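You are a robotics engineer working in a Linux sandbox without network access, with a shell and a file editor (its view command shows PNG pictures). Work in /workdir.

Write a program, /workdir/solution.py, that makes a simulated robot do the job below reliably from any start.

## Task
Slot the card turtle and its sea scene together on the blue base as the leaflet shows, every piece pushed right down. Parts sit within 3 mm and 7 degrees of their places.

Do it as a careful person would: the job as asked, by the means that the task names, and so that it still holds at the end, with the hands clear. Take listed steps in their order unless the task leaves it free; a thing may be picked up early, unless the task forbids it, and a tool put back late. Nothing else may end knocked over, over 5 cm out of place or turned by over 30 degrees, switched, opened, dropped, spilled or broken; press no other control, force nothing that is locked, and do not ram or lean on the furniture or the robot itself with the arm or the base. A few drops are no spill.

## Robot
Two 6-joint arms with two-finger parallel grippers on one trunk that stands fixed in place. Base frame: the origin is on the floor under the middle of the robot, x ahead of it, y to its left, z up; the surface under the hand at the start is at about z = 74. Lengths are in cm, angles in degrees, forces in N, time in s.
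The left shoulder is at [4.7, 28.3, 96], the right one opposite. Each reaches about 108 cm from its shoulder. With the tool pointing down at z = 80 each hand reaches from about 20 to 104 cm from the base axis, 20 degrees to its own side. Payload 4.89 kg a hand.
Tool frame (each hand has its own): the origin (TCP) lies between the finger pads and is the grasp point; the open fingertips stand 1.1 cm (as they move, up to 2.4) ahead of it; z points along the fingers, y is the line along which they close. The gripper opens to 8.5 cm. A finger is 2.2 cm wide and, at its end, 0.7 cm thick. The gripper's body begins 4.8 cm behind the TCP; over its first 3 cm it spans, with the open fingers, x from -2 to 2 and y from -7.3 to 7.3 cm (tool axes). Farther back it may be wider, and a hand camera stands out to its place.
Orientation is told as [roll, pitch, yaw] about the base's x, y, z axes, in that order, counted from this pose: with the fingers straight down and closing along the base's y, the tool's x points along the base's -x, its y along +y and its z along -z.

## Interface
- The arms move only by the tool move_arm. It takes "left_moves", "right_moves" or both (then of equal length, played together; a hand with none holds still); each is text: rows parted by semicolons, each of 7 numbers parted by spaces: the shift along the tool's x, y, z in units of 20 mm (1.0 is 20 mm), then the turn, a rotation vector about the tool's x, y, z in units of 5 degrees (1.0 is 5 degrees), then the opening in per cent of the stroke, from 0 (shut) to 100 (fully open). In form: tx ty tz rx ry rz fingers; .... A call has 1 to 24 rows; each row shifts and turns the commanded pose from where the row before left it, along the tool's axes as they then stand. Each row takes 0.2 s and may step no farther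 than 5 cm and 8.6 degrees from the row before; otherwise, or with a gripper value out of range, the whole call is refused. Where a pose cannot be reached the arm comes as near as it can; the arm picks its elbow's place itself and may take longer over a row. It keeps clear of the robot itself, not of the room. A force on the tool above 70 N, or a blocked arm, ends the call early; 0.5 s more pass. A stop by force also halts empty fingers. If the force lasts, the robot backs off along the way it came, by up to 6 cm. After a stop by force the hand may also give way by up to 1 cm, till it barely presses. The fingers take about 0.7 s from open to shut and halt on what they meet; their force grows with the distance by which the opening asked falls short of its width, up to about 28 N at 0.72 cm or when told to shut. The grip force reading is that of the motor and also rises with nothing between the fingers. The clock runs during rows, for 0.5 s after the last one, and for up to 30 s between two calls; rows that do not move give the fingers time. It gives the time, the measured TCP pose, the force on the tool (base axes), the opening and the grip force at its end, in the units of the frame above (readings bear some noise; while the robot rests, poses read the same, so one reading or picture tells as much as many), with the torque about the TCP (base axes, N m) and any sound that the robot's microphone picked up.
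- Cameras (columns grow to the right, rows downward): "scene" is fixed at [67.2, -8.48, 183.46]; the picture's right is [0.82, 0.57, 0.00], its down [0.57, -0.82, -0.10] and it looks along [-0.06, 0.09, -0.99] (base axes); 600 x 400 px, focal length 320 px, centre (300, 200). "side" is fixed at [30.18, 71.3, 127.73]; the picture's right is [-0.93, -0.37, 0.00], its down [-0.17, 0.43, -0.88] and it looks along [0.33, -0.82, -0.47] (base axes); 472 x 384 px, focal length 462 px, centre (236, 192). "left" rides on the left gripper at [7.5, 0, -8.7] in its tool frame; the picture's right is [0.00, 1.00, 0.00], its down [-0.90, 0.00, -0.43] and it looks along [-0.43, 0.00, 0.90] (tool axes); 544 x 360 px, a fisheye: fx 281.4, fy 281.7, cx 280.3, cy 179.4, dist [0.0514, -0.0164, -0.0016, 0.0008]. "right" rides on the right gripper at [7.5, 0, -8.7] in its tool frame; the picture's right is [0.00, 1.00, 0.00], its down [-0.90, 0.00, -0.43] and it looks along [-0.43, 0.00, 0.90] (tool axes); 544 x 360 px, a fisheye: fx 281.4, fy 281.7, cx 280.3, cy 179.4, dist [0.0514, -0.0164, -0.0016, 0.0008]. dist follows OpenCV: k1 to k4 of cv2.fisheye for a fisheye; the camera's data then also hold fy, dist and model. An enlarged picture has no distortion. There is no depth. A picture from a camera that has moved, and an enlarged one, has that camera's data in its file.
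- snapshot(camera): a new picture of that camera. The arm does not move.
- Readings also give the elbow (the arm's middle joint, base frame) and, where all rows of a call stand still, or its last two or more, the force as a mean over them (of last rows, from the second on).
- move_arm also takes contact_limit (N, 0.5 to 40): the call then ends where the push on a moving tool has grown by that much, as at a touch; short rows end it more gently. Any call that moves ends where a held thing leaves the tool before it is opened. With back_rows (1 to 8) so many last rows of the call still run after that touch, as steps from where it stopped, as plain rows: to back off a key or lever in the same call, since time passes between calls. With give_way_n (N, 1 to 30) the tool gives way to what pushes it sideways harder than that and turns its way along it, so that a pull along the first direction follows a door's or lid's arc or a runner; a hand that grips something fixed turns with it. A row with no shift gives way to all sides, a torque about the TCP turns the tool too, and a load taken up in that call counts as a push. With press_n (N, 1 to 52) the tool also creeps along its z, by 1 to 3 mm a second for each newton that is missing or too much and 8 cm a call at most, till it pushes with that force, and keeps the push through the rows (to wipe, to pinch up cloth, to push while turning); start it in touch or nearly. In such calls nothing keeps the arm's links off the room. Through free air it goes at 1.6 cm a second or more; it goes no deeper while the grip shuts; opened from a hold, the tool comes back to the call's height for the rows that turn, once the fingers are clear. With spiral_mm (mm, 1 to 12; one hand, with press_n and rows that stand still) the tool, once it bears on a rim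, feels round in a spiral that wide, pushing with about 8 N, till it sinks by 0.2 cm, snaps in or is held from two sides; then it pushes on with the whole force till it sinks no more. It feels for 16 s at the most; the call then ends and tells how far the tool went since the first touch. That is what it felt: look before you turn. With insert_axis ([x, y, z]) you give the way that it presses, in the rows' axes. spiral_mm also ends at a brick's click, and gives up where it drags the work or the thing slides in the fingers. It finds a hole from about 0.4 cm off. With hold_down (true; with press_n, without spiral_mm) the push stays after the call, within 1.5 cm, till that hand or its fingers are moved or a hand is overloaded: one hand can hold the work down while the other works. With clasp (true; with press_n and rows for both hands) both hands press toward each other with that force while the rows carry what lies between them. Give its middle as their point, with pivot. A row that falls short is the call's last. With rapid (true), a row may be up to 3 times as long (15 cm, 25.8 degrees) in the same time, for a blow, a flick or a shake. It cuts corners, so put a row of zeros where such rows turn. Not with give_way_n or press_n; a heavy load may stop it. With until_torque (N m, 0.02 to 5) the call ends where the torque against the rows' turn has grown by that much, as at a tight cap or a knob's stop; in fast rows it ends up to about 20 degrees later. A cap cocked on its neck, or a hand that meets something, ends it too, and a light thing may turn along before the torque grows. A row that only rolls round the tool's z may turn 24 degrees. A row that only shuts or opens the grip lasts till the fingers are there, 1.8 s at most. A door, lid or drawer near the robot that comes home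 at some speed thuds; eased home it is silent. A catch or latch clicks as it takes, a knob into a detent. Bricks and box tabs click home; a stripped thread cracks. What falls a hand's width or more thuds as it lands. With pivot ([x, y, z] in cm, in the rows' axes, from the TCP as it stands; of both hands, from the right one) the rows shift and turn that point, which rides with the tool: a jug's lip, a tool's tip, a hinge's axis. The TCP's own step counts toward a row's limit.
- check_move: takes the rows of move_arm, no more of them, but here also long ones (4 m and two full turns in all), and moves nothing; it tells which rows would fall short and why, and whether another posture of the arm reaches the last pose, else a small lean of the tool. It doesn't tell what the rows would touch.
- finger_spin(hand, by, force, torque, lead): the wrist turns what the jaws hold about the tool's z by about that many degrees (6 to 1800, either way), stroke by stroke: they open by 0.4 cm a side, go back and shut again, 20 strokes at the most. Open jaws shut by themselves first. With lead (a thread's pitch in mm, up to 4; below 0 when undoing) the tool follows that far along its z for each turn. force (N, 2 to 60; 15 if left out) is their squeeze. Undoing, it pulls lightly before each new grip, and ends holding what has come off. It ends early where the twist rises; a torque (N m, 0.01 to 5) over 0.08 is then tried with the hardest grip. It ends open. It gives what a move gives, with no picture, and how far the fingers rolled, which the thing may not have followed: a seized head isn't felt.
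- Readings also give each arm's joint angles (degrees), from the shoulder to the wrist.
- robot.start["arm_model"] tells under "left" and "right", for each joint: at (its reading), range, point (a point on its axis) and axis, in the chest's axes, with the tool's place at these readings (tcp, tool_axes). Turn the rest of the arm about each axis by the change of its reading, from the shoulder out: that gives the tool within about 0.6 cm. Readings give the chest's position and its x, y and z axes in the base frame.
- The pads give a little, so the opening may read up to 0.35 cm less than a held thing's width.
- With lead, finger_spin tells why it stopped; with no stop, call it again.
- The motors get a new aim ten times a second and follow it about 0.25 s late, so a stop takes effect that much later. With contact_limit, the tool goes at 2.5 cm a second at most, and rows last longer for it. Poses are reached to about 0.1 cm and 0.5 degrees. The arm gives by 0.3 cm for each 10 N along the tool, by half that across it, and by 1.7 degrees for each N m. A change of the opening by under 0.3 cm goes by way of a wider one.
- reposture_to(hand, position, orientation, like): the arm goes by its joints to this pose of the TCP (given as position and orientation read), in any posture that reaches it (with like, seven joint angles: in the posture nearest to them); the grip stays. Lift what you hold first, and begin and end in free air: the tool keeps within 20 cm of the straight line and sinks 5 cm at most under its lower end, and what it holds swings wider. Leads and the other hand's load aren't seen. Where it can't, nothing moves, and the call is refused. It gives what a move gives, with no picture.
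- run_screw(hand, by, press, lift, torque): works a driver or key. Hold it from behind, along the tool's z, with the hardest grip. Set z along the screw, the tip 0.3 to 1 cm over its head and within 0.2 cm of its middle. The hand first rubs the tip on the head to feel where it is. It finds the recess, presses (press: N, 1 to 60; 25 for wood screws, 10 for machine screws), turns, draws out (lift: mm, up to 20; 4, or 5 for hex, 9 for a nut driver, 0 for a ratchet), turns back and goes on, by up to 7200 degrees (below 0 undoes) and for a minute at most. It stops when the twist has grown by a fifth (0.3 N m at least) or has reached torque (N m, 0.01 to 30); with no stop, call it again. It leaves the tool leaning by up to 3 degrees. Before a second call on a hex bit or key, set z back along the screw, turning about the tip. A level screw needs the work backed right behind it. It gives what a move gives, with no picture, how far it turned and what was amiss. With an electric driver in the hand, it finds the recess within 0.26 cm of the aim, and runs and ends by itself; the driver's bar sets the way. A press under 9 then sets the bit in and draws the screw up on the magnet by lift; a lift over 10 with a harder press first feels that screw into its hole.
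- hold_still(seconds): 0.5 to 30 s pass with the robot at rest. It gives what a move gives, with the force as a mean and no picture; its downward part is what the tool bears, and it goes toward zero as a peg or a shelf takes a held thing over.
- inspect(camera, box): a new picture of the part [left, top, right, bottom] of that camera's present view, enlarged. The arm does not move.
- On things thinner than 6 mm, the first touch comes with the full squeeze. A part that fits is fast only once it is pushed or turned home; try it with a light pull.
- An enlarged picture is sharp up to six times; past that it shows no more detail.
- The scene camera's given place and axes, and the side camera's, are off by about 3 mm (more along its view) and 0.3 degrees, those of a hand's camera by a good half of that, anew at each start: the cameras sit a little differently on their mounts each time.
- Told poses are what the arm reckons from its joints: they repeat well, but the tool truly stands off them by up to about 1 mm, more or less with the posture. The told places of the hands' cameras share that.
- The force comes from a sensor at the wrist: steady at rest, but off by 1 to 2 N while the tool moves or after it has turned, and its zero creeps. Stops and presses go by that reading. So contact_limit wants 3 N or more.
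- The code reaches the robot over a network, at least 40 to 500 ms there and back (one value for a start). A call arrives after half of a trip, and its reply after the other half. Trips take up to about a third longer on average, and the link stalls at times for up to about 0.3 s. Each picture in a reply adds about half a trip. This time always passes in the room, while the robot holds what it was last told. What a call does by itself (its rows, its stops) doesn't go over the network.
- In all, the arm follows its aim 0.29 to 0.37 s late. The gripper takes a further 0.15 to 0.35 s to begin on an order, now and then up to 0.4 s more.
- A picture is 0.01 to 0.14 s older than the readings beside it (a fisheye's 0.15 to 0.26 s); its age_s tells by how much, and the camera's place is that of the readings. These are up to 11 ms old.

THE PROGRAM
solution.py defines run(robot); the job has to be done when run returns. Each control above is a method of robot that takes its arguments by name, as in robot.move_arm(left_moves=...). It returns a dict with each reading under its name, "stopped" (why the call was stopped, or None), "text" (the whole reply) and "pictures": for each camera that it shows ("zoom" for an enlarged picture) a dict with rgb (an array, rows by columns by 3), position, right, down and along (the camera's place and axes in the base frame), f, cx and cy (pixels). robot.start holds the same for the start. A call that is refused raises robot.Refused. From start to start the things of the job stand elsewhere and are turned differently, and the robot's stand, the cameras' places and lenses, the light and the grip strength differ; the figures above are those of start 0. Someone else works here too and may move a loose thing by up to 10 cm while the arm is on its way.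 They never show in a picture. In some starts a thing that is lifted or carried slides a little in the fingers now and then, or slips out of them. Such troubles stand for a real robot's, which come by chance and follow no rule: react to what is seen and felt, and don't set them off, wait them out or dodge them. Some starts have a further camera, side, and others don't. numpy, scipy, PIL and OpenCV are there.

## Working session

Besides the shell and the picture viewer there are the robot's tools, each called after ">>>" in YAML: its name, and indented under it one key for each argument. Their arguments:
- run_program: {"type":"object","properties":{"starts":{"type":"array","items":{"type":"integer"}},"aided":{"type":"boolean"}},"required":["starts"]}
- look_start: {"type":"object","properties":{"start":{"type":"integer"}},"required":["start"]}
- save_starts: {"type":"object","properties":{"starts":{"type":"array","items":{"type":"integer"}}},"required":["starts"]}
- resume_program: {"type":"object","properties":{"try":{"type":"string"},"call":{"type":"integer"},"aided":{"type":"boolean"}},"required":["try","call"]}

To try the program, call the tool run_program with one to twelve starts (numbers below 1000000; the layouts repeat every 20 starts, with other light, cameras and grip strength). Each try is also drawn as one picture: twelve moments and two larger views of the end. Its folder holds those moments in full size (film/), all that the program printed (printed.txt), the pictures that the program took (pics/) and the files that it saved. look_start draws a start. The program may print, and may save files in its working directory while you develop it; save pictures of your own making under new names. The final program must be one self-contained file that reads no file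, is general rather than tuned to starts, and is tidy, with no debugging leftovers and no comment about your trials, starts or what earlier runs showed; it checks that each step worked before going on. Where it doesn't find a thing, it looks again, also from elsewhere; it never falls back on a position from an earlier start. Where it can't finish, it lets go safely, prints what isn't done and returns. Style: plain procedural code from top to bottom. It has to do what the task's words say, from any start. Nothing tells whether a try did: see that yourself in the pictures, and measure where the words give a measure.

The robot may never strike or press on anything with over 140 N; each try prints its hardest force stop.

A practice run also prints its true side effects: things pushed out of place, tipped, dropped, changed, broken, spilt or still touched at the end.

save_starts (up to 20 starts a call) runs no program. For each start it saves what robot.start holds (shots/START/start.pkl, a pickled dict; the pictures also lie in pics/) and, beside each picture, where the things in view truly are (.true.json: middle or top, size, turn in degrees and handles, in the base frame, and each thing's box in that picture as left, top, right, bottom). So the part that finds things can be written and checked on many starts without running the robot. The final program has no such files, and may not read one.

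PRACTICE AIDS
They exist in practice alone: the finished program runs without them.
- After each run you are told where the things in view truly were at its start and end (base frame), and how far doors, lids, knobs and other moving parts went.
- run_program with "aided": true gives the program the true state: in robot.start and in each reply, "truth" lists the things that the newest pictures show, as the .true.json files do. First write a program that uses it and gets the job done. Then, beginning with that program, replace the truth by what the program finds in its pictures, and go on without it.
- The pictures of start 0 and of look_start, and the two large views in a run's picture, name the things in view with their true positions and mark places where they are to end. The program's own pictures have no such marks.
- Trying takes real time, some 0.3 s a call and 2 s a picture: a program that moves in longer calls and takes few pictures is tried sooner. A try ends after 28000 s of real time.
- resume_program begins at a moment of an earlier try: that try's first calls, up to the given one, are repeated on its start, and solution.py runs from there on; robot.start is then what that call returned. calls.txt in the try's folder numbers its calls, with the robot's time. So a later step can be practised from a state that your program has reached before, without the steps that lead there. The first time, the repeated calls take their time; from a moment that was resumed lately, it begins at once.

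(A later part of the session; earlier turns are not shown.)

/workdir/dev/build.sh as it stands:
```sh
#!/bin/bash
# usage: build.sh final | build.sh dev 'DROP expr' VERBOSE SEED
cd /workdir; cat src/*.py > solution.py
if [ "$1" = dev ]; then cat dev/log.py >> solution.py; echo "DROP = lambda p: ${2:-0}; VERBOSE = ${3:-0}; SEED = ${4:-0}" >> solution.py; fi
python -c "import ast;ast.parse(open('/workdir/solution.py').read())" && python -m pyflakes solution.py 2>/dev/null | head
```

```bash
cd /workdir; dev/build.sh final; wc -l solution.py; grep -n -i "debug\|start [0-9]\|trial\|truth\|open(\|imwrite\|DROP\|VERBOSE" solution.py; cat src/a_geometry.py src/c_robot.py src/d_base.py; cat dev/log.py | head -70
```

```text
1728 solution.py
"""Builds the card turtle and its sea scene on the blue base.

Poses are 4 x 4 matrices. Unless said otherwise they are in the frame of the blue base: the origin
is the middle of its top, x runs from the turtle's head to its tail, y from the front edge to the
back and z up. Lengths are in cm, angles in degrees.
"""
from functools import cache
from itertools import permutations, product
from types import SimpleNamespace

import cv2
import numpy as np
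from scipy import ndimage
from scipy.optimize import least_squares
from scipy.spatial import cKDTree
from scipy.spatial.transform import Rotation

HANDS = ("left", "right")
SIDE = {"left": -1, "right": 1}
OTHER = {"left": "right", "right": "left"}
STROKE = 8.5
SHUT, AJAR, READY, TAKING = 0.0, 1.0, 1.7, 2.2  # openings of the fingers


class Trouble(Exception):
    """A step did not go as it should."""


# ---------------------------------------------------------------- geometry

def pose(position=(0, 0, 0), axes=np.eye(3)):
    result = np.eye(4)
    result[:3, :3], result[:3, 3] = axes, position
    return result


def shift(x, y, z):
    return pose((x, y, z))


def turn(axis, angle):
    return pose(axes=Rotation.from_euler(axis, angle, degrees=True).as_matrix())


def nudge(six):
    """The pose for a shift and a rotation vector, given as six numbers."""
    return pose(six[:3], Rotation.from_rotvec(six[3:], degrees=True).as_matrix())


def difference(a, b):
    """The six numbers that nudge pose a, along its own axes, to pose b."""
    step = inverse(a) @ b
    return np.r_[step[:3, 3], Rotation.from_matrix(step[:3, :3]).as_rotvec(degrees=True)]


def inverse(a):
    return np.linalg.inv(a)


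def place(a, points):
    return np.asarray(points, float) @ a[:3, :3].T + a[:3, 3]


def pointing_down(yaw, lean=0):
    """Tool axes with the fingers down and the camera in front, then leant back and turned."""
    return turn("z", yaw - 90) @ turn("y", lean) @ turn("x", 180)


def plane_grid(xs, ys):
    return np.stack([*np.meshgrid(xs, ys), np.zeros((len(ys), len(xs)))], -1)


def box_around(low, high):
    return np.array([(x, y, z) for x in (low[0], high[0]) for y in (low[1], high[1]) for z in (low[2], high[2])])


# ---------------------------------------------------------------- moving the arms

ELBOW_ROOM = 56.0  # how far a joint may stand out to either side of the base's first place; beyond that is the wall
NEAREST = 27.0  # how near a hand may come to the robot's own trunk


def told_pose(reading, hand):
    """The measured tool pose in the robot's frame."""
    axes = Rotation.from_euler("xyz", reading[hand + "_orientation"], degrees=True).as_matrix()
    return pose(reading[hand + "_position"], axes @ np.diag([-1.0, 1.0, -1.0]))


def tool(job, hand):
    return inverse(job.base[hand]) @ told_pose(job.reading, hand)


def aim(job, hand):
    """The pose that the arm was last told to take."""
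    return inverse(job.base[hand]) @ job.aim[hand]


def measure_arm(start, hand):
    model = start["arm_model"][hand]
    root, _, _, elbow, wrist, bend, roll = np.array(model["point"])
    across = np.array(model["axis"][1])
    links = [np.linalg.norm(np.cross(link, across)) for link in (elbow - root, wrist - elbow)]
    centre = bend + np.array(model["axis"][5]) * ((roll - bend) @ model["axis"][5])
    return SimpleNamespace(root=root + start["chest position"], length=sum(links), offset=abs((roll - root) @ across),
                           wrist=np.linalg.norm(centre - bend), hand=np.linalg.norm(model["tcp"] - centre))


def posture(job, hand, goal):
    """For a tool pose: the arm's reach to spare, the sine of the wrist's bend, its roll, and how far the arm stands out."""
    arm, goal = job.arm[hand], job.base[hand] @ goal
    centre = place(goal, (0, 0, -arm.hand)) - arm.root
    bearing = np.arctan2(centre[1], centre[0]) - SIDE[hand] * np.arcsin(min(1, arm.offset / np.hypot(*centre[:2])))
    across = np.array([-np.sin(bearing), np.cos(bearing), 0])
    axis = np.cross(goal[:3, 2], across)
    bend = np.linalg.norm(axis)
    forearm_end = centre - arm.wrist * axis / bend
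    forearm_end -= across * (forearm_end @ across)
    joints = place(inverse(job.base[hand] @ job.room), arm.root + np.array([centre, forearm_end]))
    return SimpleNamespace(spare=arm.length - np.linalg.norm(forearm_end), bend=bend, out=np.abs(joints[:, 0]).max(),
                           roll=np.degrees(np.arctan2(axis @ goal[:3, 1], -axis @ goal[:3, 0])))


def in_reach(job, hand, *goals):
    postures = (posture(job, hand, goal) for goal in goals)
    return all((job.base[hand] @ goal)[0, 3] > NEAREST for goal in goals) and all(
        0.3 < arm.spare < 65 and arm.bend > 0.4 and abs(arm.roll) < 165 and arm.out < ELBOW_ROOM for arm in postures)


def sweep(job, hand, start, end, step):
    """Evenly spaced poses after the start up to the end, turning the way that the wrist can roll."""
    twist = posture(job, hand, end).roll - posture(job, hand, start).roll
    swing = difference(start, end @ turn("z", -twist))
    angle = np.linalg.norm(swing[3:] + (0, 0, twist)) + 0.1 * abs(twist)
    count = int(max(1, np.ceil(np.linalg.norm(swing[:3]) / step), np.ceil(angle / 8)))
    return [start @ nudge(swing * i / count) @ turn("z", twist * i / count) for i in range(1, count + 1)]


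def drive(job, hand, goals, opening=None, step=4.5, rest=0, **options):
    """Moves one hand through the goals, and returns why it stopped early, if it did."""
    if opening is not None:
        job.opening[hand] = min(opening, STROKE)
    path = [aim(job, hand)]
    for goal in goals:
        path += sweep(job, hand, path[-1], goal, step)
    path += path[-1:] * rest
    steps = [difference(a, b) / [2, 2, 2, 5, 5, 5] for a, b in zip(path, path[1:])]
    rows = [" ".join("%.4f" % value for value in (*row, 100 * job.opening[hand] / STROKE)) for row in steps]
    # The force reading drifts as the tool turns, so a move that goes by feel turns only so far in one call.
    count = 8 if "contact_limit" in options and np.abs(steps)[:, 3:].max() > 0.5 else 24
    for first in range(0, len(rows), count):
        job.reading = job.robot.move_arm(**{hand + "_moves": ";".join(rows[first:first + count])}, **options)
        if job.reading["stopped"]:
            break
    # Rows are relative, so keep the reckoned aim tied to the readings without copying their play.
    error = difference(path[-1], tool(job, hand))
    plain = not job.reading["stopped"] and "press_n" not in options and np.linalg.norm(error[:3]) < 0.2
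    job.aim[hand] = job.base[hand] @ path[-1] @ nudge(error * (0.3 if plain else 1.0))
    return job.reading["stopped"]


def move(job, hand, *goals, **options):
    """A move through free air."""
    stopped = drive(job, hand, goals, **options)
    if stopped:
        raise Trouble("the %s hand %s" % (hand, stopped))
    if goals and np.linalg.norm(goals[-1][:3, 3] - tool(job, hand)[:3, 3]) > 1.5:
        raise Trouble("the %s hand did not get there" % hand)


# ---------------------------------------------------------------- cameras

def camera_pose(picture):
    axes = Rotation.from_matrix(np.column_stack([picture["right"], picture["down"], picture["along"]]))
    return pose(picture["position"], axes.as_matrix())


def project(view, points):
    """Pixel places of points; the middle of the top left pixel is (0, 0)."""
    lens, points = view.lens, np.asarray(points)
    to_camera = inverse(view.pose).astype(np.result_type(points, np.float32))
    x, y, z = np.moveaxis(points @ to_camera[:3, :3].T + to_camera[:3, 3], -1, 0)
    scale = 1 / np.maximum(z, 1e-3)
    if lens.get("model") == "fisheye":
        radius = np.hypot(x, y) + 1e-9
        angle = np.arctan2(radius, z)
        scale = angle * np.polyval([*lens["dist"][::-1], 1], angle ** 2) / radius
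    return np.stack([lens["cx"] + lens["f"] * x * scale, lens["cy"] + lens.get("fy", lens["f"]) * y * scale], -1) - 0.5


def sample(image, pixels, outside=0):
    """The image's values at the given pixel places, which may have any shape."""
    flat = np.asarray(pixels, np.float32).reshape(-1, 2)
    padded = np.pad(flat, ((0, -len(flat) % 1024), (0, 0))).reshape(-1, 1024, 2)
    values = cv2.remap(image, padded, None, cv2.INTER_LINEAR, borderValue=(outside,) * 4)
    return values.reshape(-1, *image.shape[2:])[:len(flat)].reshape(*np.shape(pixels)[:-1], *image.shape[2:])


def viewpoint(job, hand, target, distance, yaw, lean, above=10):
    """The tool pose that shows the target at that distance, so many degrees above the picture's middle."""
    axes = pointing_down(yaw, lean)
    spot = place(job.mount[hand] @ turn("x", above), (0, 0, distance))
    return shift(*(np.asarray(target) - place(axes, spot))) @ axes


def photograph(job, hand, points):
    """An enlarged picture of the points from where the hand is."""
    lens = job.robot.start["pictures"][hand]
    size = np.array(lens["rgb"].shape[1::-1])
    pixels = project(SimpleNamespace(pose=tool(job, hand) @ job.mount[hand], lens=lens), points)
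    low, high = pixels.min(0), pixels.max(0)
    half = np.clip((high - low).max() / 2, 45, size.min() / 2)
    middle = np.clip((low + high) / 2, half, size - half)
    box = [int(value) for value in (*(middle - half), *(middle + half))]
    picture = job.robot.inspect(camera=hand, box=box)["pictures"]["zoom"]
    told = camera_pose(picture)
    return SimpleNamespace(rgb=picture["rgb"], lens=picture, told=told,
                           pose=inverse(job.base[hand]) @ told @ job.mount_error[hand])


# ---------------------------------------------------------------- finding the base

# Views as distance, yaw towards the hand's own side, lean, and angle above the middle of the picture.
CALIBRATION_VIEWS = [
    (34, 0, -10, 10), (34, 90, -10, 10), (36, 60, 20, 10), (34, 0, 20, 10), (34, -70, -10, 10), (36, 35, 15, -12),
    (38, 30, 0, 10), (32, -30, 0, 10), (30, 120, 0, 10),
]


def blue_in(rgb):
    hue, saturation, value = np.moveaxis(cv2.cvtColor(cv2.GaussianBlur(rgb, (0, 0), 1), cv2.COLOR_RGB2HSV), -1, 0)
    return (hue > 88) & (hue < 118) & (saturation > 55) & (value > 45)


def base_among(blue, grid, leeway):
    """The pose of the patch that is as large as the base, in a map of what is blue on a level grid; None if there is none."""
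    labels, count = ndimage.label(ndimage.binary_fill_holes(blue))
    for label in range(1, count + 1):
        points = np.float32(grid[labels == label][:, :2])
        centre, size, angle = cv2.minAreaRect(points)
        if size[0] < size[1]:
            size, angle = size[::-1], angle + 90
        if np.allclose(size, BASE_SIZE, rtol=leeway) and cv2.contourArea(cv2.convexHull(points)) > 0.9 * size[0] * size[1]:
            return shift(*centre, grid[0, 0, 2]) @ turn("z", angle)
    return None


def base_in(picture):
    """The rough pose of the base in the robot's frame, if the picture shows all of it."""
    grid = plane_grid(np.arange(20, 120, 0.2), np.arange(-70, 70, 0.2)) + (0, 0, WORK_HEIGHT)
    view = SimpleNamespace(pose=camera_pose(picture), lens=picture)
    found = base_among(blue_in(sample(picture["rgb"], project(view, grid))), grid, 0.15)
    return found if found is None or found[0, 1] > 0 else found @ turn("z", 180)


def find_base(job):
    """Clears the view and finds the base, from above or else with the hands' cameras."""
    for hand in HANDS:
        move(job, hand, shift(38 * SIDE[hand], 38, 106) @ pointing_down(0), opening=SHUT)
    found = base_in(job.robot.snapshot(camera="scene")["pictures"]["scene"])
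    for hand, ahead in [(hand, ahead) for ahead in (45, 65) for hand in HANDS]:
        if found is None:
            rest = aim(job, hand)
            move(job, hand, shift(8 * SIDE[hand], ahead, 116) @ pointing_down(0))
            found = base_in(job.robot.snapshot(camera=hand)["pictures"][hand])
            move(job, hand, rest)
    if found is None:
        raise Trouble("the blue base is not to be seen")
    job.base = dict.fromkeys(HANDS, found)


def slots_in(view):
    """Pairs each slot of the base that the view shows with its pixel place."""
    xs, ys = np.arange(-16, 16, 0.05), np.arange(-14, 14, 0.05)
    grid = plane_grid(xs, ys) - (0, 0, SLOT_CHAMFER)
    flat = sample(view.rgb, project(view, grid))
    labels, count = ndimage.label(ndimage.binary_fill_holes(blue_in(flat)))
    if not count:
        return []
    board = labels == 1 + np.argmax(np.bincount(labels.ravel())[1:])
    blue = np.ascontiguousarray(flat[..., 2])
    shade = blue / np.maximum(cv2.medianBlur(blue, 41), 1.0)
    labels, count = ndimage.label((shade < 0.6) & board)
    pairs = []
    for label in range(1, count + 1):
        weights = np.clip((0.75 - shade) / 0.3, 0, 1) * ndimage.binary_dilation(labels == label, iterations=2)
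        middle = np.tensordot(weights, grid, 2) / weights.sum()
        length = np.sqrt(12 * (weights * (grid[..., 0] - middle[0]) ** 2).sum() / weights.sum())
        x, y, slot_length = min(SLOTS, key=lambda slot: np.hypot(*(middle[:2] - slot[:2])))
        if np.hypot(middle[0] - x, middle[1] - y) < 1.4 and abs(length - slot_length) < 0.4:
            pairs.append(((x, y, -SLOT_CHAMFER), project(view, middle)))
    return pairs


def adjust(job, hand, sightings):
    """Fits the camera's place on the hand and the base's pose to the slots seen so far."""
    start = job.base[hand]

    def misses(values):
        base, mount, play = start @ nudge(values[:6]), nudge(values[6:12]), values[12:].reshape(-1, 6)
        result = []
        for (view, pairs), loose in zip(sightings, play):
            moved = SimpleNamespace(pose=inverse(base) @ view.told @ mount @ nudge(loose), lens=view.lens)
            result.append((project(moved, [pair[0] for pair in pairs]) - [pair[1] for pair in pairs]).ravel() / 0.3)
        tilt = np.degrees(base[:2, 2]) / 0.04
        return np.concatenate([*result, tilt, values[6:12] / np.repeat([0.12, 0.2], 3), play.ravel() / 0.04])

    fit = least_squares(misses, np.zeros(12 + 6 * len(sightings)), loss="soft_l1")
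    job.base[hand], job.mount_error[hand] = start @ nudge(fit.x[:6]), nudge(fit.x[6:12])
    return np.median(np.abs(fit.fun))


def calibrate(job, hand):
    """Learns where this arm finds the base, how its camera sits and how it renders colours, from the empty base."""
    sightings, miss = [], np.inf
    for distance, yaw, lean, above in CALIBRATION_VIEWS:
        goal = viewpoint(job, hand, (0, 0, 0), distance, SIDE[hand] * yaw, lean, above)
        if len(sightings) == 6 or not in_reach(job, hand, goal):
            continue
        move(job, hand, goal, opening=STROKE, rest=2)
        view = photograph(job, hand, box_around((-13, -11.5, 0), (13, 11.5, 0)))
        pairs = slots_in(view)
        if len(pairs) >= 9:
            sightings.append((view, pairs))
            miss = adjust(job, hand, sightings)
    if len(sightings) < 3 or miss > 2.5:
        raise Trouble("the %s hand's camera cannot make out the slots of the base" % hand)
    board = plane_grid(range(-10, 11), range(-9, 10)).reshape(-1, 3)
    job.balance[hand] = BASE_BLUE / np.median(np.concatenate([sample(view.rgb, project(view, board)) for view, _ in sightings]), 0)


# ---- dev logging
import pickle, time, traceback
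CAP = 3500
_run = run
def run(robot):
    np.set_printoptions(precision=2, suppress=True, linewidth=200); G = globals(); t0 = time.time(); S = SimpleNamespace(job=None, n=0, piece=None, last=None, stack=[], drops=[], rng=None)
    def say(*a): print('%4.0f' % S.job.reading['t'], *a)
    def desc(T): return 'at %s u%s n%s' % (T[:3, 3], T[:3, 0], T[:3, 2])
    def state(job): return dict(pieces=[dict(vars(p), kind=p.kind.name) for p in job.pieces], base=dict(job.base), aim=dict(job.aim), opening=dict(job.opening), balance=dict(job.balance), room=job.room, reading={k: x for k, x in job.reading.items() if k not in ('pictures', 'truth', 'arm_model')}, cur=[p is S.piece for p in job.pieces].index(True) if S.piece else None)
    def wrap(name, before=None, after=None):
        f = G[name]
        def g(*a, **k):
            if before: before(*a, **k)
            S.stack.append(name)
            try: r = f(*a, **k)
            finally: S.stack.pop()
            if after: after(r, *a, **k)
            return r
        G[name] = g
    class Rb:
        def __getattr__(s, n):
            if n == 'inspect':
                def f(**k): S.last = robot.inspect(**k); return S.last
                return f
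            return getattr(robot, n)
    def made(r, *a): S.job = r; r.robot = Rb(); S.rng = np.random.default_rng(int(abs(robot.start['pictures']['scene']['position'][0]) * 1000) + SEED)
    wrap('new_job', after=made)
    def shot(v, job, hand, pts):
        if time.time() - t0 > CAP and S.stack != ['final', 'photograph'] and S.stack != ['final']: raise TimeoutError('dev time cap')
        pickle.dump(dict(tag=' '.join(S.stack), hand=hand, view=vars(v), truth=S.last.get('truth'), balance=job.balance.get(hand), state=state(job)), open('v%03d.pkl' % S.n, 'wb')); S.n += 1
    wrap('photograph', after=shot)
    def drove(s, job, hand, goals, **k):
        if S.stack and S.stack[-1] == 'push_free' or VERBOSE and 'take_hold' in S.stack[-1:]: say('   drv', tool(job, hand)[:3, 3], job.reading[hand + '_wrist_force'], job.reading[hand + '_opening'], (s or '')[:50])
        if s and 'as was asked' not in s: say('  stop', S.stack[-3:], hand, s[:90], tool(job, hand)[:3, 3], job.reading[hand + '_opening'])
        elif not s and goals:
            e = difference(goals[-1], tool(job, hand))
            if np.abs(e[:3]).max() > 0.45 or np.abs(e[3:]).max() > 1.5: say('  off', S.stack[-3:], hand, goals[-1][:3, 3], e)
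    wrap('drive', after=drove)
    wrap('calibrate', after=lambda r, job, h: say(h, job.base[h][:3, 3], difference(np.eye(4), job.mount_error[h])))
    wrap('survey', after=lambda r, job: say('survey missing', [p.kind.name for p in job.pieces if p.pose is None], S.n))
    def begin(job, p):
        S.piece = p; say('==', p.kind.name, p.place[:2, 3], 'v%d' % S.n, 'real %.0f' % (time.time() - t0)); S.drops = [1] * int(S.rng.random() < DROP(p))
    wrap('build', before=begin, after=lambda r, job, p: r or say('FAILED', p.kind.name))
    def fitted(r, views, kind, guess, *a, **k):
        if S.stack and S.stack[-1] in ('find_in_slot', 'observe', 'looks_seated'):
            e = difference(guess, r.pose); odd = r.quality < 0.7 or np.abs(e[:3]).max() > 0.2 or np.abs(e[3:]).max() > 2.5
            if odd or VERBOSE: say('  fit', S.stack[-1], kind.name, e, 'q %.2f s %.2f' % (r.quality, r.score), 'v%d' % (S.n - 1))
    wrap('fit', after=fitted); wrap('follow_base')
    wrap('base_among', after=lambda r, *a: S.stack[-1:] == ['follow_base'] and say('  base', r if r is None else r[:2, 3]))
    for n in ('find_in_slot', 'observe', 'best_fits', 'hunt', 'travel', 'insert', 'pick_up', 'let_go', 'back_off', 'watch', 'inspect_all'): wrap(n)
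    wrap('looks_seated', after=lambda r, p, v: r or say('  NOT SEATED?', p.kind.name))
    def searched(r, job, p, c, rad, *a):
        tr = [(t['centre'], t['tilt']) for t in (S.last.get('truth') or []) if r and np.linalg.norm(np.array(t['centre']) - place(job.base['right'], middle_of(r))) < 2]
        say('  search', c, 'v%d' % (S.n - 1), r and ('q %.2f s %.2f mid %s ' % (r.quality, r.score, middle_of(r)) + desc(r.pose)), [(place(inverse(job.base['right']), c_), t) for c_, t in tr])
    wrap('search_around', after=searched)
    def planned(r, job, p):
        if 'plan_push' not in S.stack and (not p.standing or not r or lean_of(r.goal) > 1):
            say('  plan', r and '%s cost %.2f width %.1f depth %.2f lean %.0f tip %s ax %s open %.1f' % (r.hand, r.cost, r.grip.width, r.grip.depth, lean_of(r.goal), place(r.grip.pose, (0, 0, 2.3)), r.grip.pose[:3, 2], r.opening))
    wrap('plan_pick', after=planned)
    wrap('plan_push', after=lambda r, job, p, h: say('  push', r and (r.dragging, r.start[:3, 3], r.end[:3, 3], place(r.result, p.kind.middle), r.result[:3, 2])))
    wrap('take_hold', after=lambda r, job, p, plan: p.standing or say('  took', difference(plan.goal, tool(job, plan.hand)), job.reading[plan.hand + '_opening'], job.reading[plan.hand + '_wrist_force']))
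    wrap('meeting_pose', after=lambda r, job, g, a, b: say('  meet', r[:3, 3], 'lean %.0f' % lean_of(r @ a), 'taker tip', place(b, (0, 0, 2.4)), b[:3, 2]))
    wrap('hand_over', after=lambda r, job, p: say('  handed over'))
    def pressed(r, job, p, target, feel=False):
        left = height_left(job, p, target)
        if abs(left) > 0.2 or feel or VERBOSE: say('  pressed left %.2f' % left, feel, difference(target @ p.grip.pose, tool(job, p.hand)))
    wrap('press_home', after=pressed)
    for n in ('straighten', 'put_down', 'push_free'): wrap(n, before=lambda *a, n=n: say('  ' + n))
```

```bash
cd /workdir; cut -c1-170 src/b_kit.py | grep -v "^ *[-0-9.\"(]" ; cat src/h_look.py
```

```text
# ---------------------------------------------------------------- the kit
# A piece has its own frame: x along the card, y up from the line on which it stands, z out of its face.

WORK_HEIGHT = 76.0  # first guess of the base's top above the floor
BASE_SIZE = (27.0, 22.5)
TABLE, TABLE_EDGE = -2.3, -19.9  # the table's top in z, and its front edge in y
# What stands on the table, from low to high: the ranges of |x| and of |y| that it covers, and its top.
TRAY = [
]
CARD = 0.3
TAB_DEPTH = 0.95
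GROOVE_DEPTH = 1.0  # the arches have no tabs and stand in grooves of the racks
SLOT_CHAMFER = 0.13
UPRIGHT = turn("x", 90)
CELL = 0.04  # grid on which the shapes are drawn
CORNER = np.array([-10.0, -3.0])

# The leaflet's steps in their order; in each the pieces and their places on the base.
STEPS = [
    [("short rib", 0, 3), ("long rib", 0, 0), ("short rib", 0, -3)],
    [("large arch", 0, 0), ("medium arch", -2.7, 0), ("medium arch", 2.7, 0), ("small arch", -5.4, 0), ("small arch", 5.4, 0)],
    [("head", -10.1, 0), ("tail", 9.6, 0)],
    [("large flipper", -4.6, 7.3), ("small flipper", 5, 7.3), ("large flipper", -4.6, -7.3), ("small flipper", 5, -7.3)],
    [("sign", 0, 10.1), ("seaweed", -10.8, 10.1), ("seaweed", 10.8, 10.1)],
    [("coral", 0.4, -10.1), ("starfish", -10.8, -10.1), ("fish", 10.6, -10.1)],
]
LEAFLET = [entry for step in STEPS for entry in step]

# The dark line printed just inside each figure's edge; of a symmetric figure, its right half.
FIGURES = {
}

# The shell's pieces are slices of one dome: half width, half depth, the slice's offset, and its slits.
RIB_SLITS, ARCH_SLITS = (-5.4, -2.7, 0, 2.7, 5.4), (-3, 0, 3)
SLICES = {
}

# Each kind's colour and the width of its tab.
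PIECES = {
}
SLOTS = [(x, y, PIECES[name][1] + 0.06) for name, x, y in LEAFLET if PIECES[name][1]]


def ground(points, inset=0.0):
    x, y = np.abs(points[..., 0]), np.abs(points[..., 1])
    height = np.full(x.shape, TABLE, np.float32)
    for x_from, x_to, y_from, y_to, top in TRAY:
        height[(x >= x_from + inset * (x_from > 0)) & (x < x_to - inset) & (y >= y_from) & (y < y_to - inset)] = top
    return height


def draw(mask, points, value=1, margin=0):
    corners = [np.int32(np.round((np.asarray(points) - CORNER) / CELL * 16))]
    cv2.fillPoly(mask, corners, value, shift=4)
    if margin:
        cv2.polylines(mask, corners, True, value, round(2 * margin / CELL) - 1, shift=4)


def rectangle(left, right, bottom, top):
    return [(left, bottom), (right, bottom), (right, top), (left, top)]


def draw_slice(mask, name):
    width, depth, offset, slits = SLICES[name]
    scale = np.sqrt(1 - (offset / depth) ** 2)
    angles = np.linspace(0, np.pi, 60)
    dome = np.c_[width * scale * np.cos(angles), 1.8 + 5 * scale * np.sin(angles)]
    draw(mask, [(width * scale, 0), *dome, (-width * scale, 0)])
    for x in slits:
        half = np.interp(x, *dome[::-1].T) / 2
        draw(mask, rectangle(x - 0.17, x + 0.17, *((half, 8) if "rib" in name else (-1, half))), 0)
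    borders = np.array([-width * scale, *slits, width * scale])
    hexagon = 0.8 * np.array([(np.sin(a), np.cos(a)) for a in np.radians(np.arange(0, 361, 60))])
    columns = [(a + b) / 2 for a, b in zip(borders, borders[1:]) if b - a > 2]
    return [hexagon + (x, y) for x in columns for y in (1.3, 3.2, 5.1) if y + 0.8 < np.interp(x, *dome[::-1].T)]


def draw_figure(mask, name):
    line = np.reshape(FIGURES[name], (-1, 2))
    if line[-1, 0] == 0:
        line = np.r_[line, line[-2::-1] * (-1, 1)]
    draw(mask, line, margin=0.12)
    return [line if name == "fish" else np.r_[line, line[:1]]]


def along_line(line, spacing):
    length = np.r_[0, np.cumsum(np.linalg.norm(np.diff(line, axis=0), axis=1))]
    marks = np.arange(spacing / 2, length[-1], spacing)
    return np.c_[np.interp(marks, length, line[:, 0]), np.interp(marks, length, line[:, 1]), 0 * marks]


def signed_distance(mask):
    return np.float32(ndimage.distance_transform_edt(mask == 0) - ndimage.distance_transform_edt(mask)) * CELL


def contour(mask):
    found = max(cv2.findContours(np.uint8(mask), cv2.RETR_EXTERNAL, cv2.CHAIN_APPROX_NONE)[0], key=len)
    corners = cv2.approxPolyDP(found, 1.0, True)[:, 0] * CELL + CORNER
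    return np.pad(np.r_[corners, corners[:1]], ((0, 0), (0, 1)))


def dots(mask, spacing):
    cells = np.int32(plane_grid(*(np.arange(0, size - 1, spacing / CELL) for size in mask.shape[::-1])).reshape(-1, 3))
    return cells[mask[cells[:, 1], cells[:, 0]] > 0] * CELL + (*CORNER, 0)


def sign_paints():
    words = [plane_grid(np.linspace(-half, half, 15), (y - 0.12, y + 0.12)).reshape(-1, 3) for half, y in ((1.5, 8.55), (1, 10))]
    around = along_line(np.array([(-2.2, 7.7), (2.2, 7.7), (2.2, 9), (1.5, 11), (-1.5, 11), (-2.2, 9), (-2.2, 7.7)]), 0.35)
    post, margins = (plane_grid(xs, np.arange(1, 7.1, 0.4)).reshape(-1, 3) for xs in ((-0.45, 0, 0.45), (-0.84, 0.84)))
    return [SimpleNamespace(colours=("red", "pink"), inside=np.concatenate(words), ring=around, gaps=0.7),
            SimpleNamespace(colours=("wood", "tan", "brown", "orange"), inside=post, ring=margins, gaps=0)]


def depth_in(kind, points):
    return -sample(kind.distance, (points[:, :2] - CORNER) / CELL, outside=9)


def make_kind(name):
    colour, tab = PIECES[name]
    painted = np.zeros((425, 501), np.uint8)
    lines = draw_slice(painted, name) if name in SLICES else draw_figure(painted, name)
    mask = painted.copy()
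    if name == "fish":
        draw(mask, rectangle(-1.28, 1.28, 0, 0.55))
        draw(mask, rectangle(-0.64, 0.64, 0, 1))
    if tab:
        draw(mask, rectangle(-tab / 2, tab / 2, -TAB_DEPTH, 0))
    for hexagon in lines if name in SLICES else []:
        draw(painted, hexagon, 0)
    if tab and name != "fish":
        draw(painted, rectangle(-tab / 2, tab / 2, -TAB_DEPTH, 0.3))
    distance, core, outline = signed_distance(mask), signed_distance(painted) < -0.15, contour(mask)
    paint = SimpleNamespace(colours=(colour,), inside=dots(core, CELL * np.sqrt(core.sum() / 110)),
                            ring=along_line(contour(distance < 0.3), 0.35), gaps=0)
    return SimpleNamespace(
        name=name, tab=tab, colour=colour, paints=sign_paints() if name == "sign" else [paint],
        lines=np.concatenate([along_line(line, 0.27 if name in SLICES else 0.15) for line in lines]),
        outline=outline, distance=distance, area=dots(mask, 0.2), cloud=np.r_[along_line(outline, 0.3), dots(distance < -0.4, 0.8)],
        middle=(outline.min(0) + outline.max(0)) / 2, symmetric=name in SLICES or FIGURES[name][-2] == 0)


KINDS = {name: make_kind(name) for name in PIECES}


# ---------------------------------------------------------------- looking for the pieces

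AROUND = [(0, 22), (80, 20), (-70, 12), (130, 10), (0, -12), (40, 0)]  # yaw and lean of views from all sides


def hand_for(spot):
    return "left" if spot[0] < 0 else "right"


def middle_of(piece):
    return place(piece.pose, piece.kind.middle)


def frame_for(kind, at, spare=1.0):
    """Points that a picture of the piece at that pose has to take in."""
    return place(at, box_around(kind.outline.min(0) - spare, kind.outline.max(0) + spare))


def look(job, hand, points):
    view = photograph(job, hand, points)
    analyse(view, job.balance[hand])
    return view


def look_at(job, hand, piece, at, spare=1.0):
    return evidence(look(job, hand, frame_for(piece.kind, at, spare)), piece.kind, others(job, piece))


def go_to_view(job, hand, target, choices, opening=STROKE):
    """Takes the hand to the first of the views that is open to it, and tells whether there was one."""
    for distance, yaw, lean, above in choices:
        goal = viewpoint(job, hand, target, distance, SIDE[hand] * yaw, lean, above)
        if np.abs(aim(job, hand) - goal).max() < 0.3:
            return True
        if in_reach(job, hand, goal) and is_clear(goal, hand_boxes(opening), obstacles(job, hand)):
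            try:
                travel(job, hand, goal, opening)
                return True
            except Trouble as trouble:
                print("Looking from elsewhere: %s" % trouble)
    return False


def upright(at):
    """The pose without its lean."""
    return shift(*at[:3, 3]) @ turn("z", np.degrees(np.arctan2(at[1, 0], at[0, 0]))) @ UPRIGHT


def laid_flat(at, pivot):
    """The pose, turned about a point until the card is level."""
    level = Rotation.align_vectors([(0, 0, 1)], [at[:3, 2] * np.sign(at[2, 2])])[0].as_matrix()
    return pose(pivot, level) @ shift(*-pivot) @ at


def follow_base(job):
    """Looks whether the base has been shifted, and if so reckons from its new place."""
    grid = plane_grid(np.arange(-27, 27, 0.05), np.arange(-24, 24, 0.05))
    for hand in HANDS:
        park(job, OTHER[hand])
        if not go_to_view(job, hand, (0, 0, 0), [(38, yaw, -10, 10) for yaw in (0, 30)]):
            continue
        view = look(job, hand, grid[::50, ::50].reshape(-1, 3))
        found = base_among(sample(np.float32(has_colour(view, "blue")), project(view, grid)) > 0.5, grid, 0.02)
        if found is not None:
            found = found @ turn("z", 180 * (found[0, 0] < 0))
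            if np.any(np.abs(difference(np.eye(4), found)) > (0.3, 0.3, 1, 1, 1, 1)):
                job.base, job.room = {one: job.base[one] @ found for one in HANDS}, inverse(found) @ job.room
            return


def survey(job):
    """Finds the pieces in the racks and gives each the nearest place that is meant for its kind."""
    wanted, found = [name for name, _, _ in LEAFLET], []
    for yaw, lean in ((0, 20), (25, 28), (-25, 12)):
        racks = {}
        for hand in HANDS if wanted else ():
            centres = [np.array([29 * SIDE[hand], y, 2]) for y in (-10, 0, 10)]
            views = [look(job, hand, box_around(centre - (13, 3, 2), centre + (13, 3, 2))) for centre in centres
                     if go_to_view(job, hand, centre, [(34, yaw, lean, 10)])]
            if views:
                racks[hand] = (views, centres[0] - (12, 4, 2), centres[-1] + (12, 4, 10))
        for one in find_in_racks(racks, wanted, found):
            found.append(one)
            wanted.remove(one.kind.name)
    for name in PIECES:
        pieces = [piece for piece in job.pieces if piece.kind.name == name]
        poses = [upright(one.pose) for one in found if one.kind.name == name]
        order = min(permutations(pieces, len(poses)),
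                    key=lambda order: sum(np.linalg.norm((piece.place - at)[:2, 3]) for piece, at in zip(order, poses)))
        for piece, at in zip(order, poses):
            piece.pose, piece.home, piece.last, piece.standing = at, at, at[:2, 3], True


def find_in_slot(job, piece):
    """Has a close look at a piece that should stand in its rack, and tells whether it does."""
    hand = hand_for(middle_of(piece))
    if not go_to_view(job, hand, middle_of(piece), [(28, yaw, 22, 12) for yaw in (0, 20, 40)], READY):
        return False
    found = fit([look_at(job, hand, piece, piece.pose)], piece.kind, piece.pose, (0.3, 0, 0.3, 1, 0.7, 0))
    if found.quality < SURE or np.any(np.abs(difference(piece.home, found.pose)) > (0.5, 0.5, 0.5, 6, 4, 4)):
        return False
    piece.pose = upright(found.pose)
    return True


def search_around(job, piece, centre, radius, distance, count, attempt):
    """The best fit of the piece within the radius of a point, from several sides; None if it is out of sight."""
    hand, views = hand_for(centre), []
    low, high = np.r_[centre[:2] - radius, TABLE], np.r_[centre[0] + radius, min(centre[1] + radius, LEAFLET_FOOT - 1), 11]
    park(job, OTHER[hand])
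    for yaw, lean in AROUND:
        if len(views) < count and go_to_view(job, hand, centre, [(distance, yaw + (0, 25, -25)[attempt], lean, 12)]):
            sphere = centre + radius * np.r_[np.eye(3), -np.eye(3)]
            views.append(evidence(look(job, hand, sphere), piece.kind, others(job, piece)))
    if len(views) < 2:
        return None
    found = find_fallen(views, piece.kind, low, high)
    # Standing in a slot and lying flat are the likeliest ways to come to rest, so they win a near tie.
    guesses = [(at, (0.2, 0.3, 0.1, 2, 1, 2)) for at in (piece.home, piece.place)
               if at is not None and np.linalg.norm(at[:2, 3] - centre[:2]) < radius]
    if abs(found.pose[2, 2]) > 0.98:
        guesses.append((laid_flat(found.pose, middle_of(found)), (0.15, 0.15, 0.1, 0, 0, 2)))
    likely = max((fit(views, piece.kind, at, spread) for at, spread in guesses), key=lambda one: one.score, default=found)
    return likely if likely.score > 0.95 * found.score else found


def clearance(kind, at):
    """How far the card's middle plane keeps above the tray and the table."""
    points = place(at, kind.cloud)
    return (points[:, 2] - ground(points, 0.2)).min()


def is_supported(job, piece, at):
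    """Whether the piece could rest at that pose."""
    return min(clearance(piece.kind, at), cKDTree(obstacles(job, but=piece)).query(place(at, piece.kind.cloud))[0].min()) < 0.9


def hunt(job, piece, attempt):
    """Looks for a piece however it lies, and tells whether it was found.

    It begins where the piece was last and goes on over the whole tray, unless the piece is plain to see.
    """
    follow_base(job)
    finds, radius = [], 2.5 + np.linalg.norm(piece.kind.outline - piece.kind.middle, axis=1).max()
    for spot in [piece.last, *((x, y) for y in (0, 14, -14) for x in (-29, 0, 29))]:
        rough = search_around(job, piece, np.r_[spot, 1], 16, 38, 3, attempt)
        if rough and rough.quality > 0.7 * SURE:
            close = search_around(job, piece, middle_of(rough), radius, 29, 4, attempt)
            finds += [close] if close and close.quality > SURE and is_supported(job, piece, close.pose) else []
        if finds and finds[-1].score > PLAIN and attempt != 1:
            break
    if not finds:
        print("%s: it is nowhere to be seen" % piece.kind.name)
        return False
    found = max(finds, key=lambda one: one.score)
    # What has fallen rests on the tray or the table.
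    afloat = clearance(piece.kind, found.pose) - CARD / 2 * abs(found.pose[2, 2])
    piece.pose = shift(0, 0, -afloat * (abs(afloat) < 0.35 and abs(found.pose[2, 2]) > 0.3)) @ found.pose
    piece.last = middle_of(found)[:2]
    piece.standing = piece.home is not None and misplacement(piece, piece.home)[0] < 0.4
    return True


def misplacement(piece, wanted):
    """How far the piece is from a pose, with 22 degrees counted as 1 cm, and that pose as nearly turned as may be."""
    centre, results = shift(*piece.kind.middle), []
    for at in (wanted, wanted @ turn("y", 180))[:1 + piece.kind.symmetric]:
        error = difference(at @ centre, piece.pose @ centre)
        results.append((max(np.linalg.norm(error[:3]), np.linalg.norm(error[3:]) / 22), at))
    return min(results, key=lambda result: result[0])


def is_in_slot(piece):
    """Whether the piece is in its place, though it may lean or stand proud."""
    error = difference(misplacement(piece, piece.place)[1], piece.pose)
    return np.all(np.abs(error) < (0.7, 0.7 if piece.kind.tab else 3.8, 0.7, 12, 12, 12))


def watch(job, hand, piece, choice=0):
    """Takes the free hand to where it sees the piece's face just above its place."""
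    target = piece.place[:3, 3] + (0, 0, hover_height(piece.kind) + piece.kind.middle[1] - 0.5)
    yaws = (35, 20, 50) if piece.kind.tab else (75, 60, 90)
    return go_to_view(job, hand, target, [(distance, yaw, 20, -14) for yaw in yaws[choice:] for distance in (34, 38)])


def observe(job, piece):
    """Has the free hand see how the piece sits in the fingers, and tells whether it could."""
    holder, kind, random = tool(job, piece.hand), piece.kind, np.random.default_rng(0)
    expected, pads = holder @ inverse(piece.grip.pose), place(piece.grip.pose, (0, 0, 1.4))
    views = [look_at(job, OTHER[piece.hand], piece, expected, 2)]
    found = fit(views, kind, expected, (0.4, 0.8, 0, 0, 0, 6), pads)
    turns = nudges(random.uniform(-1, 1, (12000, 6)) * (2.5, 2.5, 0, 0, 0, 180))
    turns[::2] = turns[::2] @ turn("y", 180)
    other_way = best_fits(views, kind, expected @ shift(*pads) @ turns @ shift(*-pads), (0.3, 0.3, 0, 0, 0, 5), 2)[0]
    if other_way.score > found.score + 0.1:
        found = other_way
    if found.quality < SURE:
        return False
    # The slot that a piece came from tells its place in the fingers better than a picture does, unless it has slid.
    if not piece.standing or np.any(np.abs(difference(expected, found.pose)[[0, 1, 5]]) > (0.3, 0.25, 1.5)):
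        piece.grip = SimpleNamespace(pose=inverse(found.pose) @ holder, width=CARD)
    return True


def looks_seated(piece, views):
    found = fit(views, piece.kind, piece.place, (0.2, 0.3, 0, 2, 0, 2))
    return found.quality > SURE and misplacement(found, piece.place)[0] < SEATED
```

```bash
cd /workdir; md5sum solution.py; cp solution.py dev/final_A.py; tail -3 solution.py
```

```text
7816b158dd4ead9467f84317a4e3ce33  solution.py
            print("Clearing away: %s" % trouble)
    missing = [piece.kind.name for piece in job.pieces if not piece.done]
    print("Not in place: " + ", ".join(missing) if missing else "All pieces are in place.")
```

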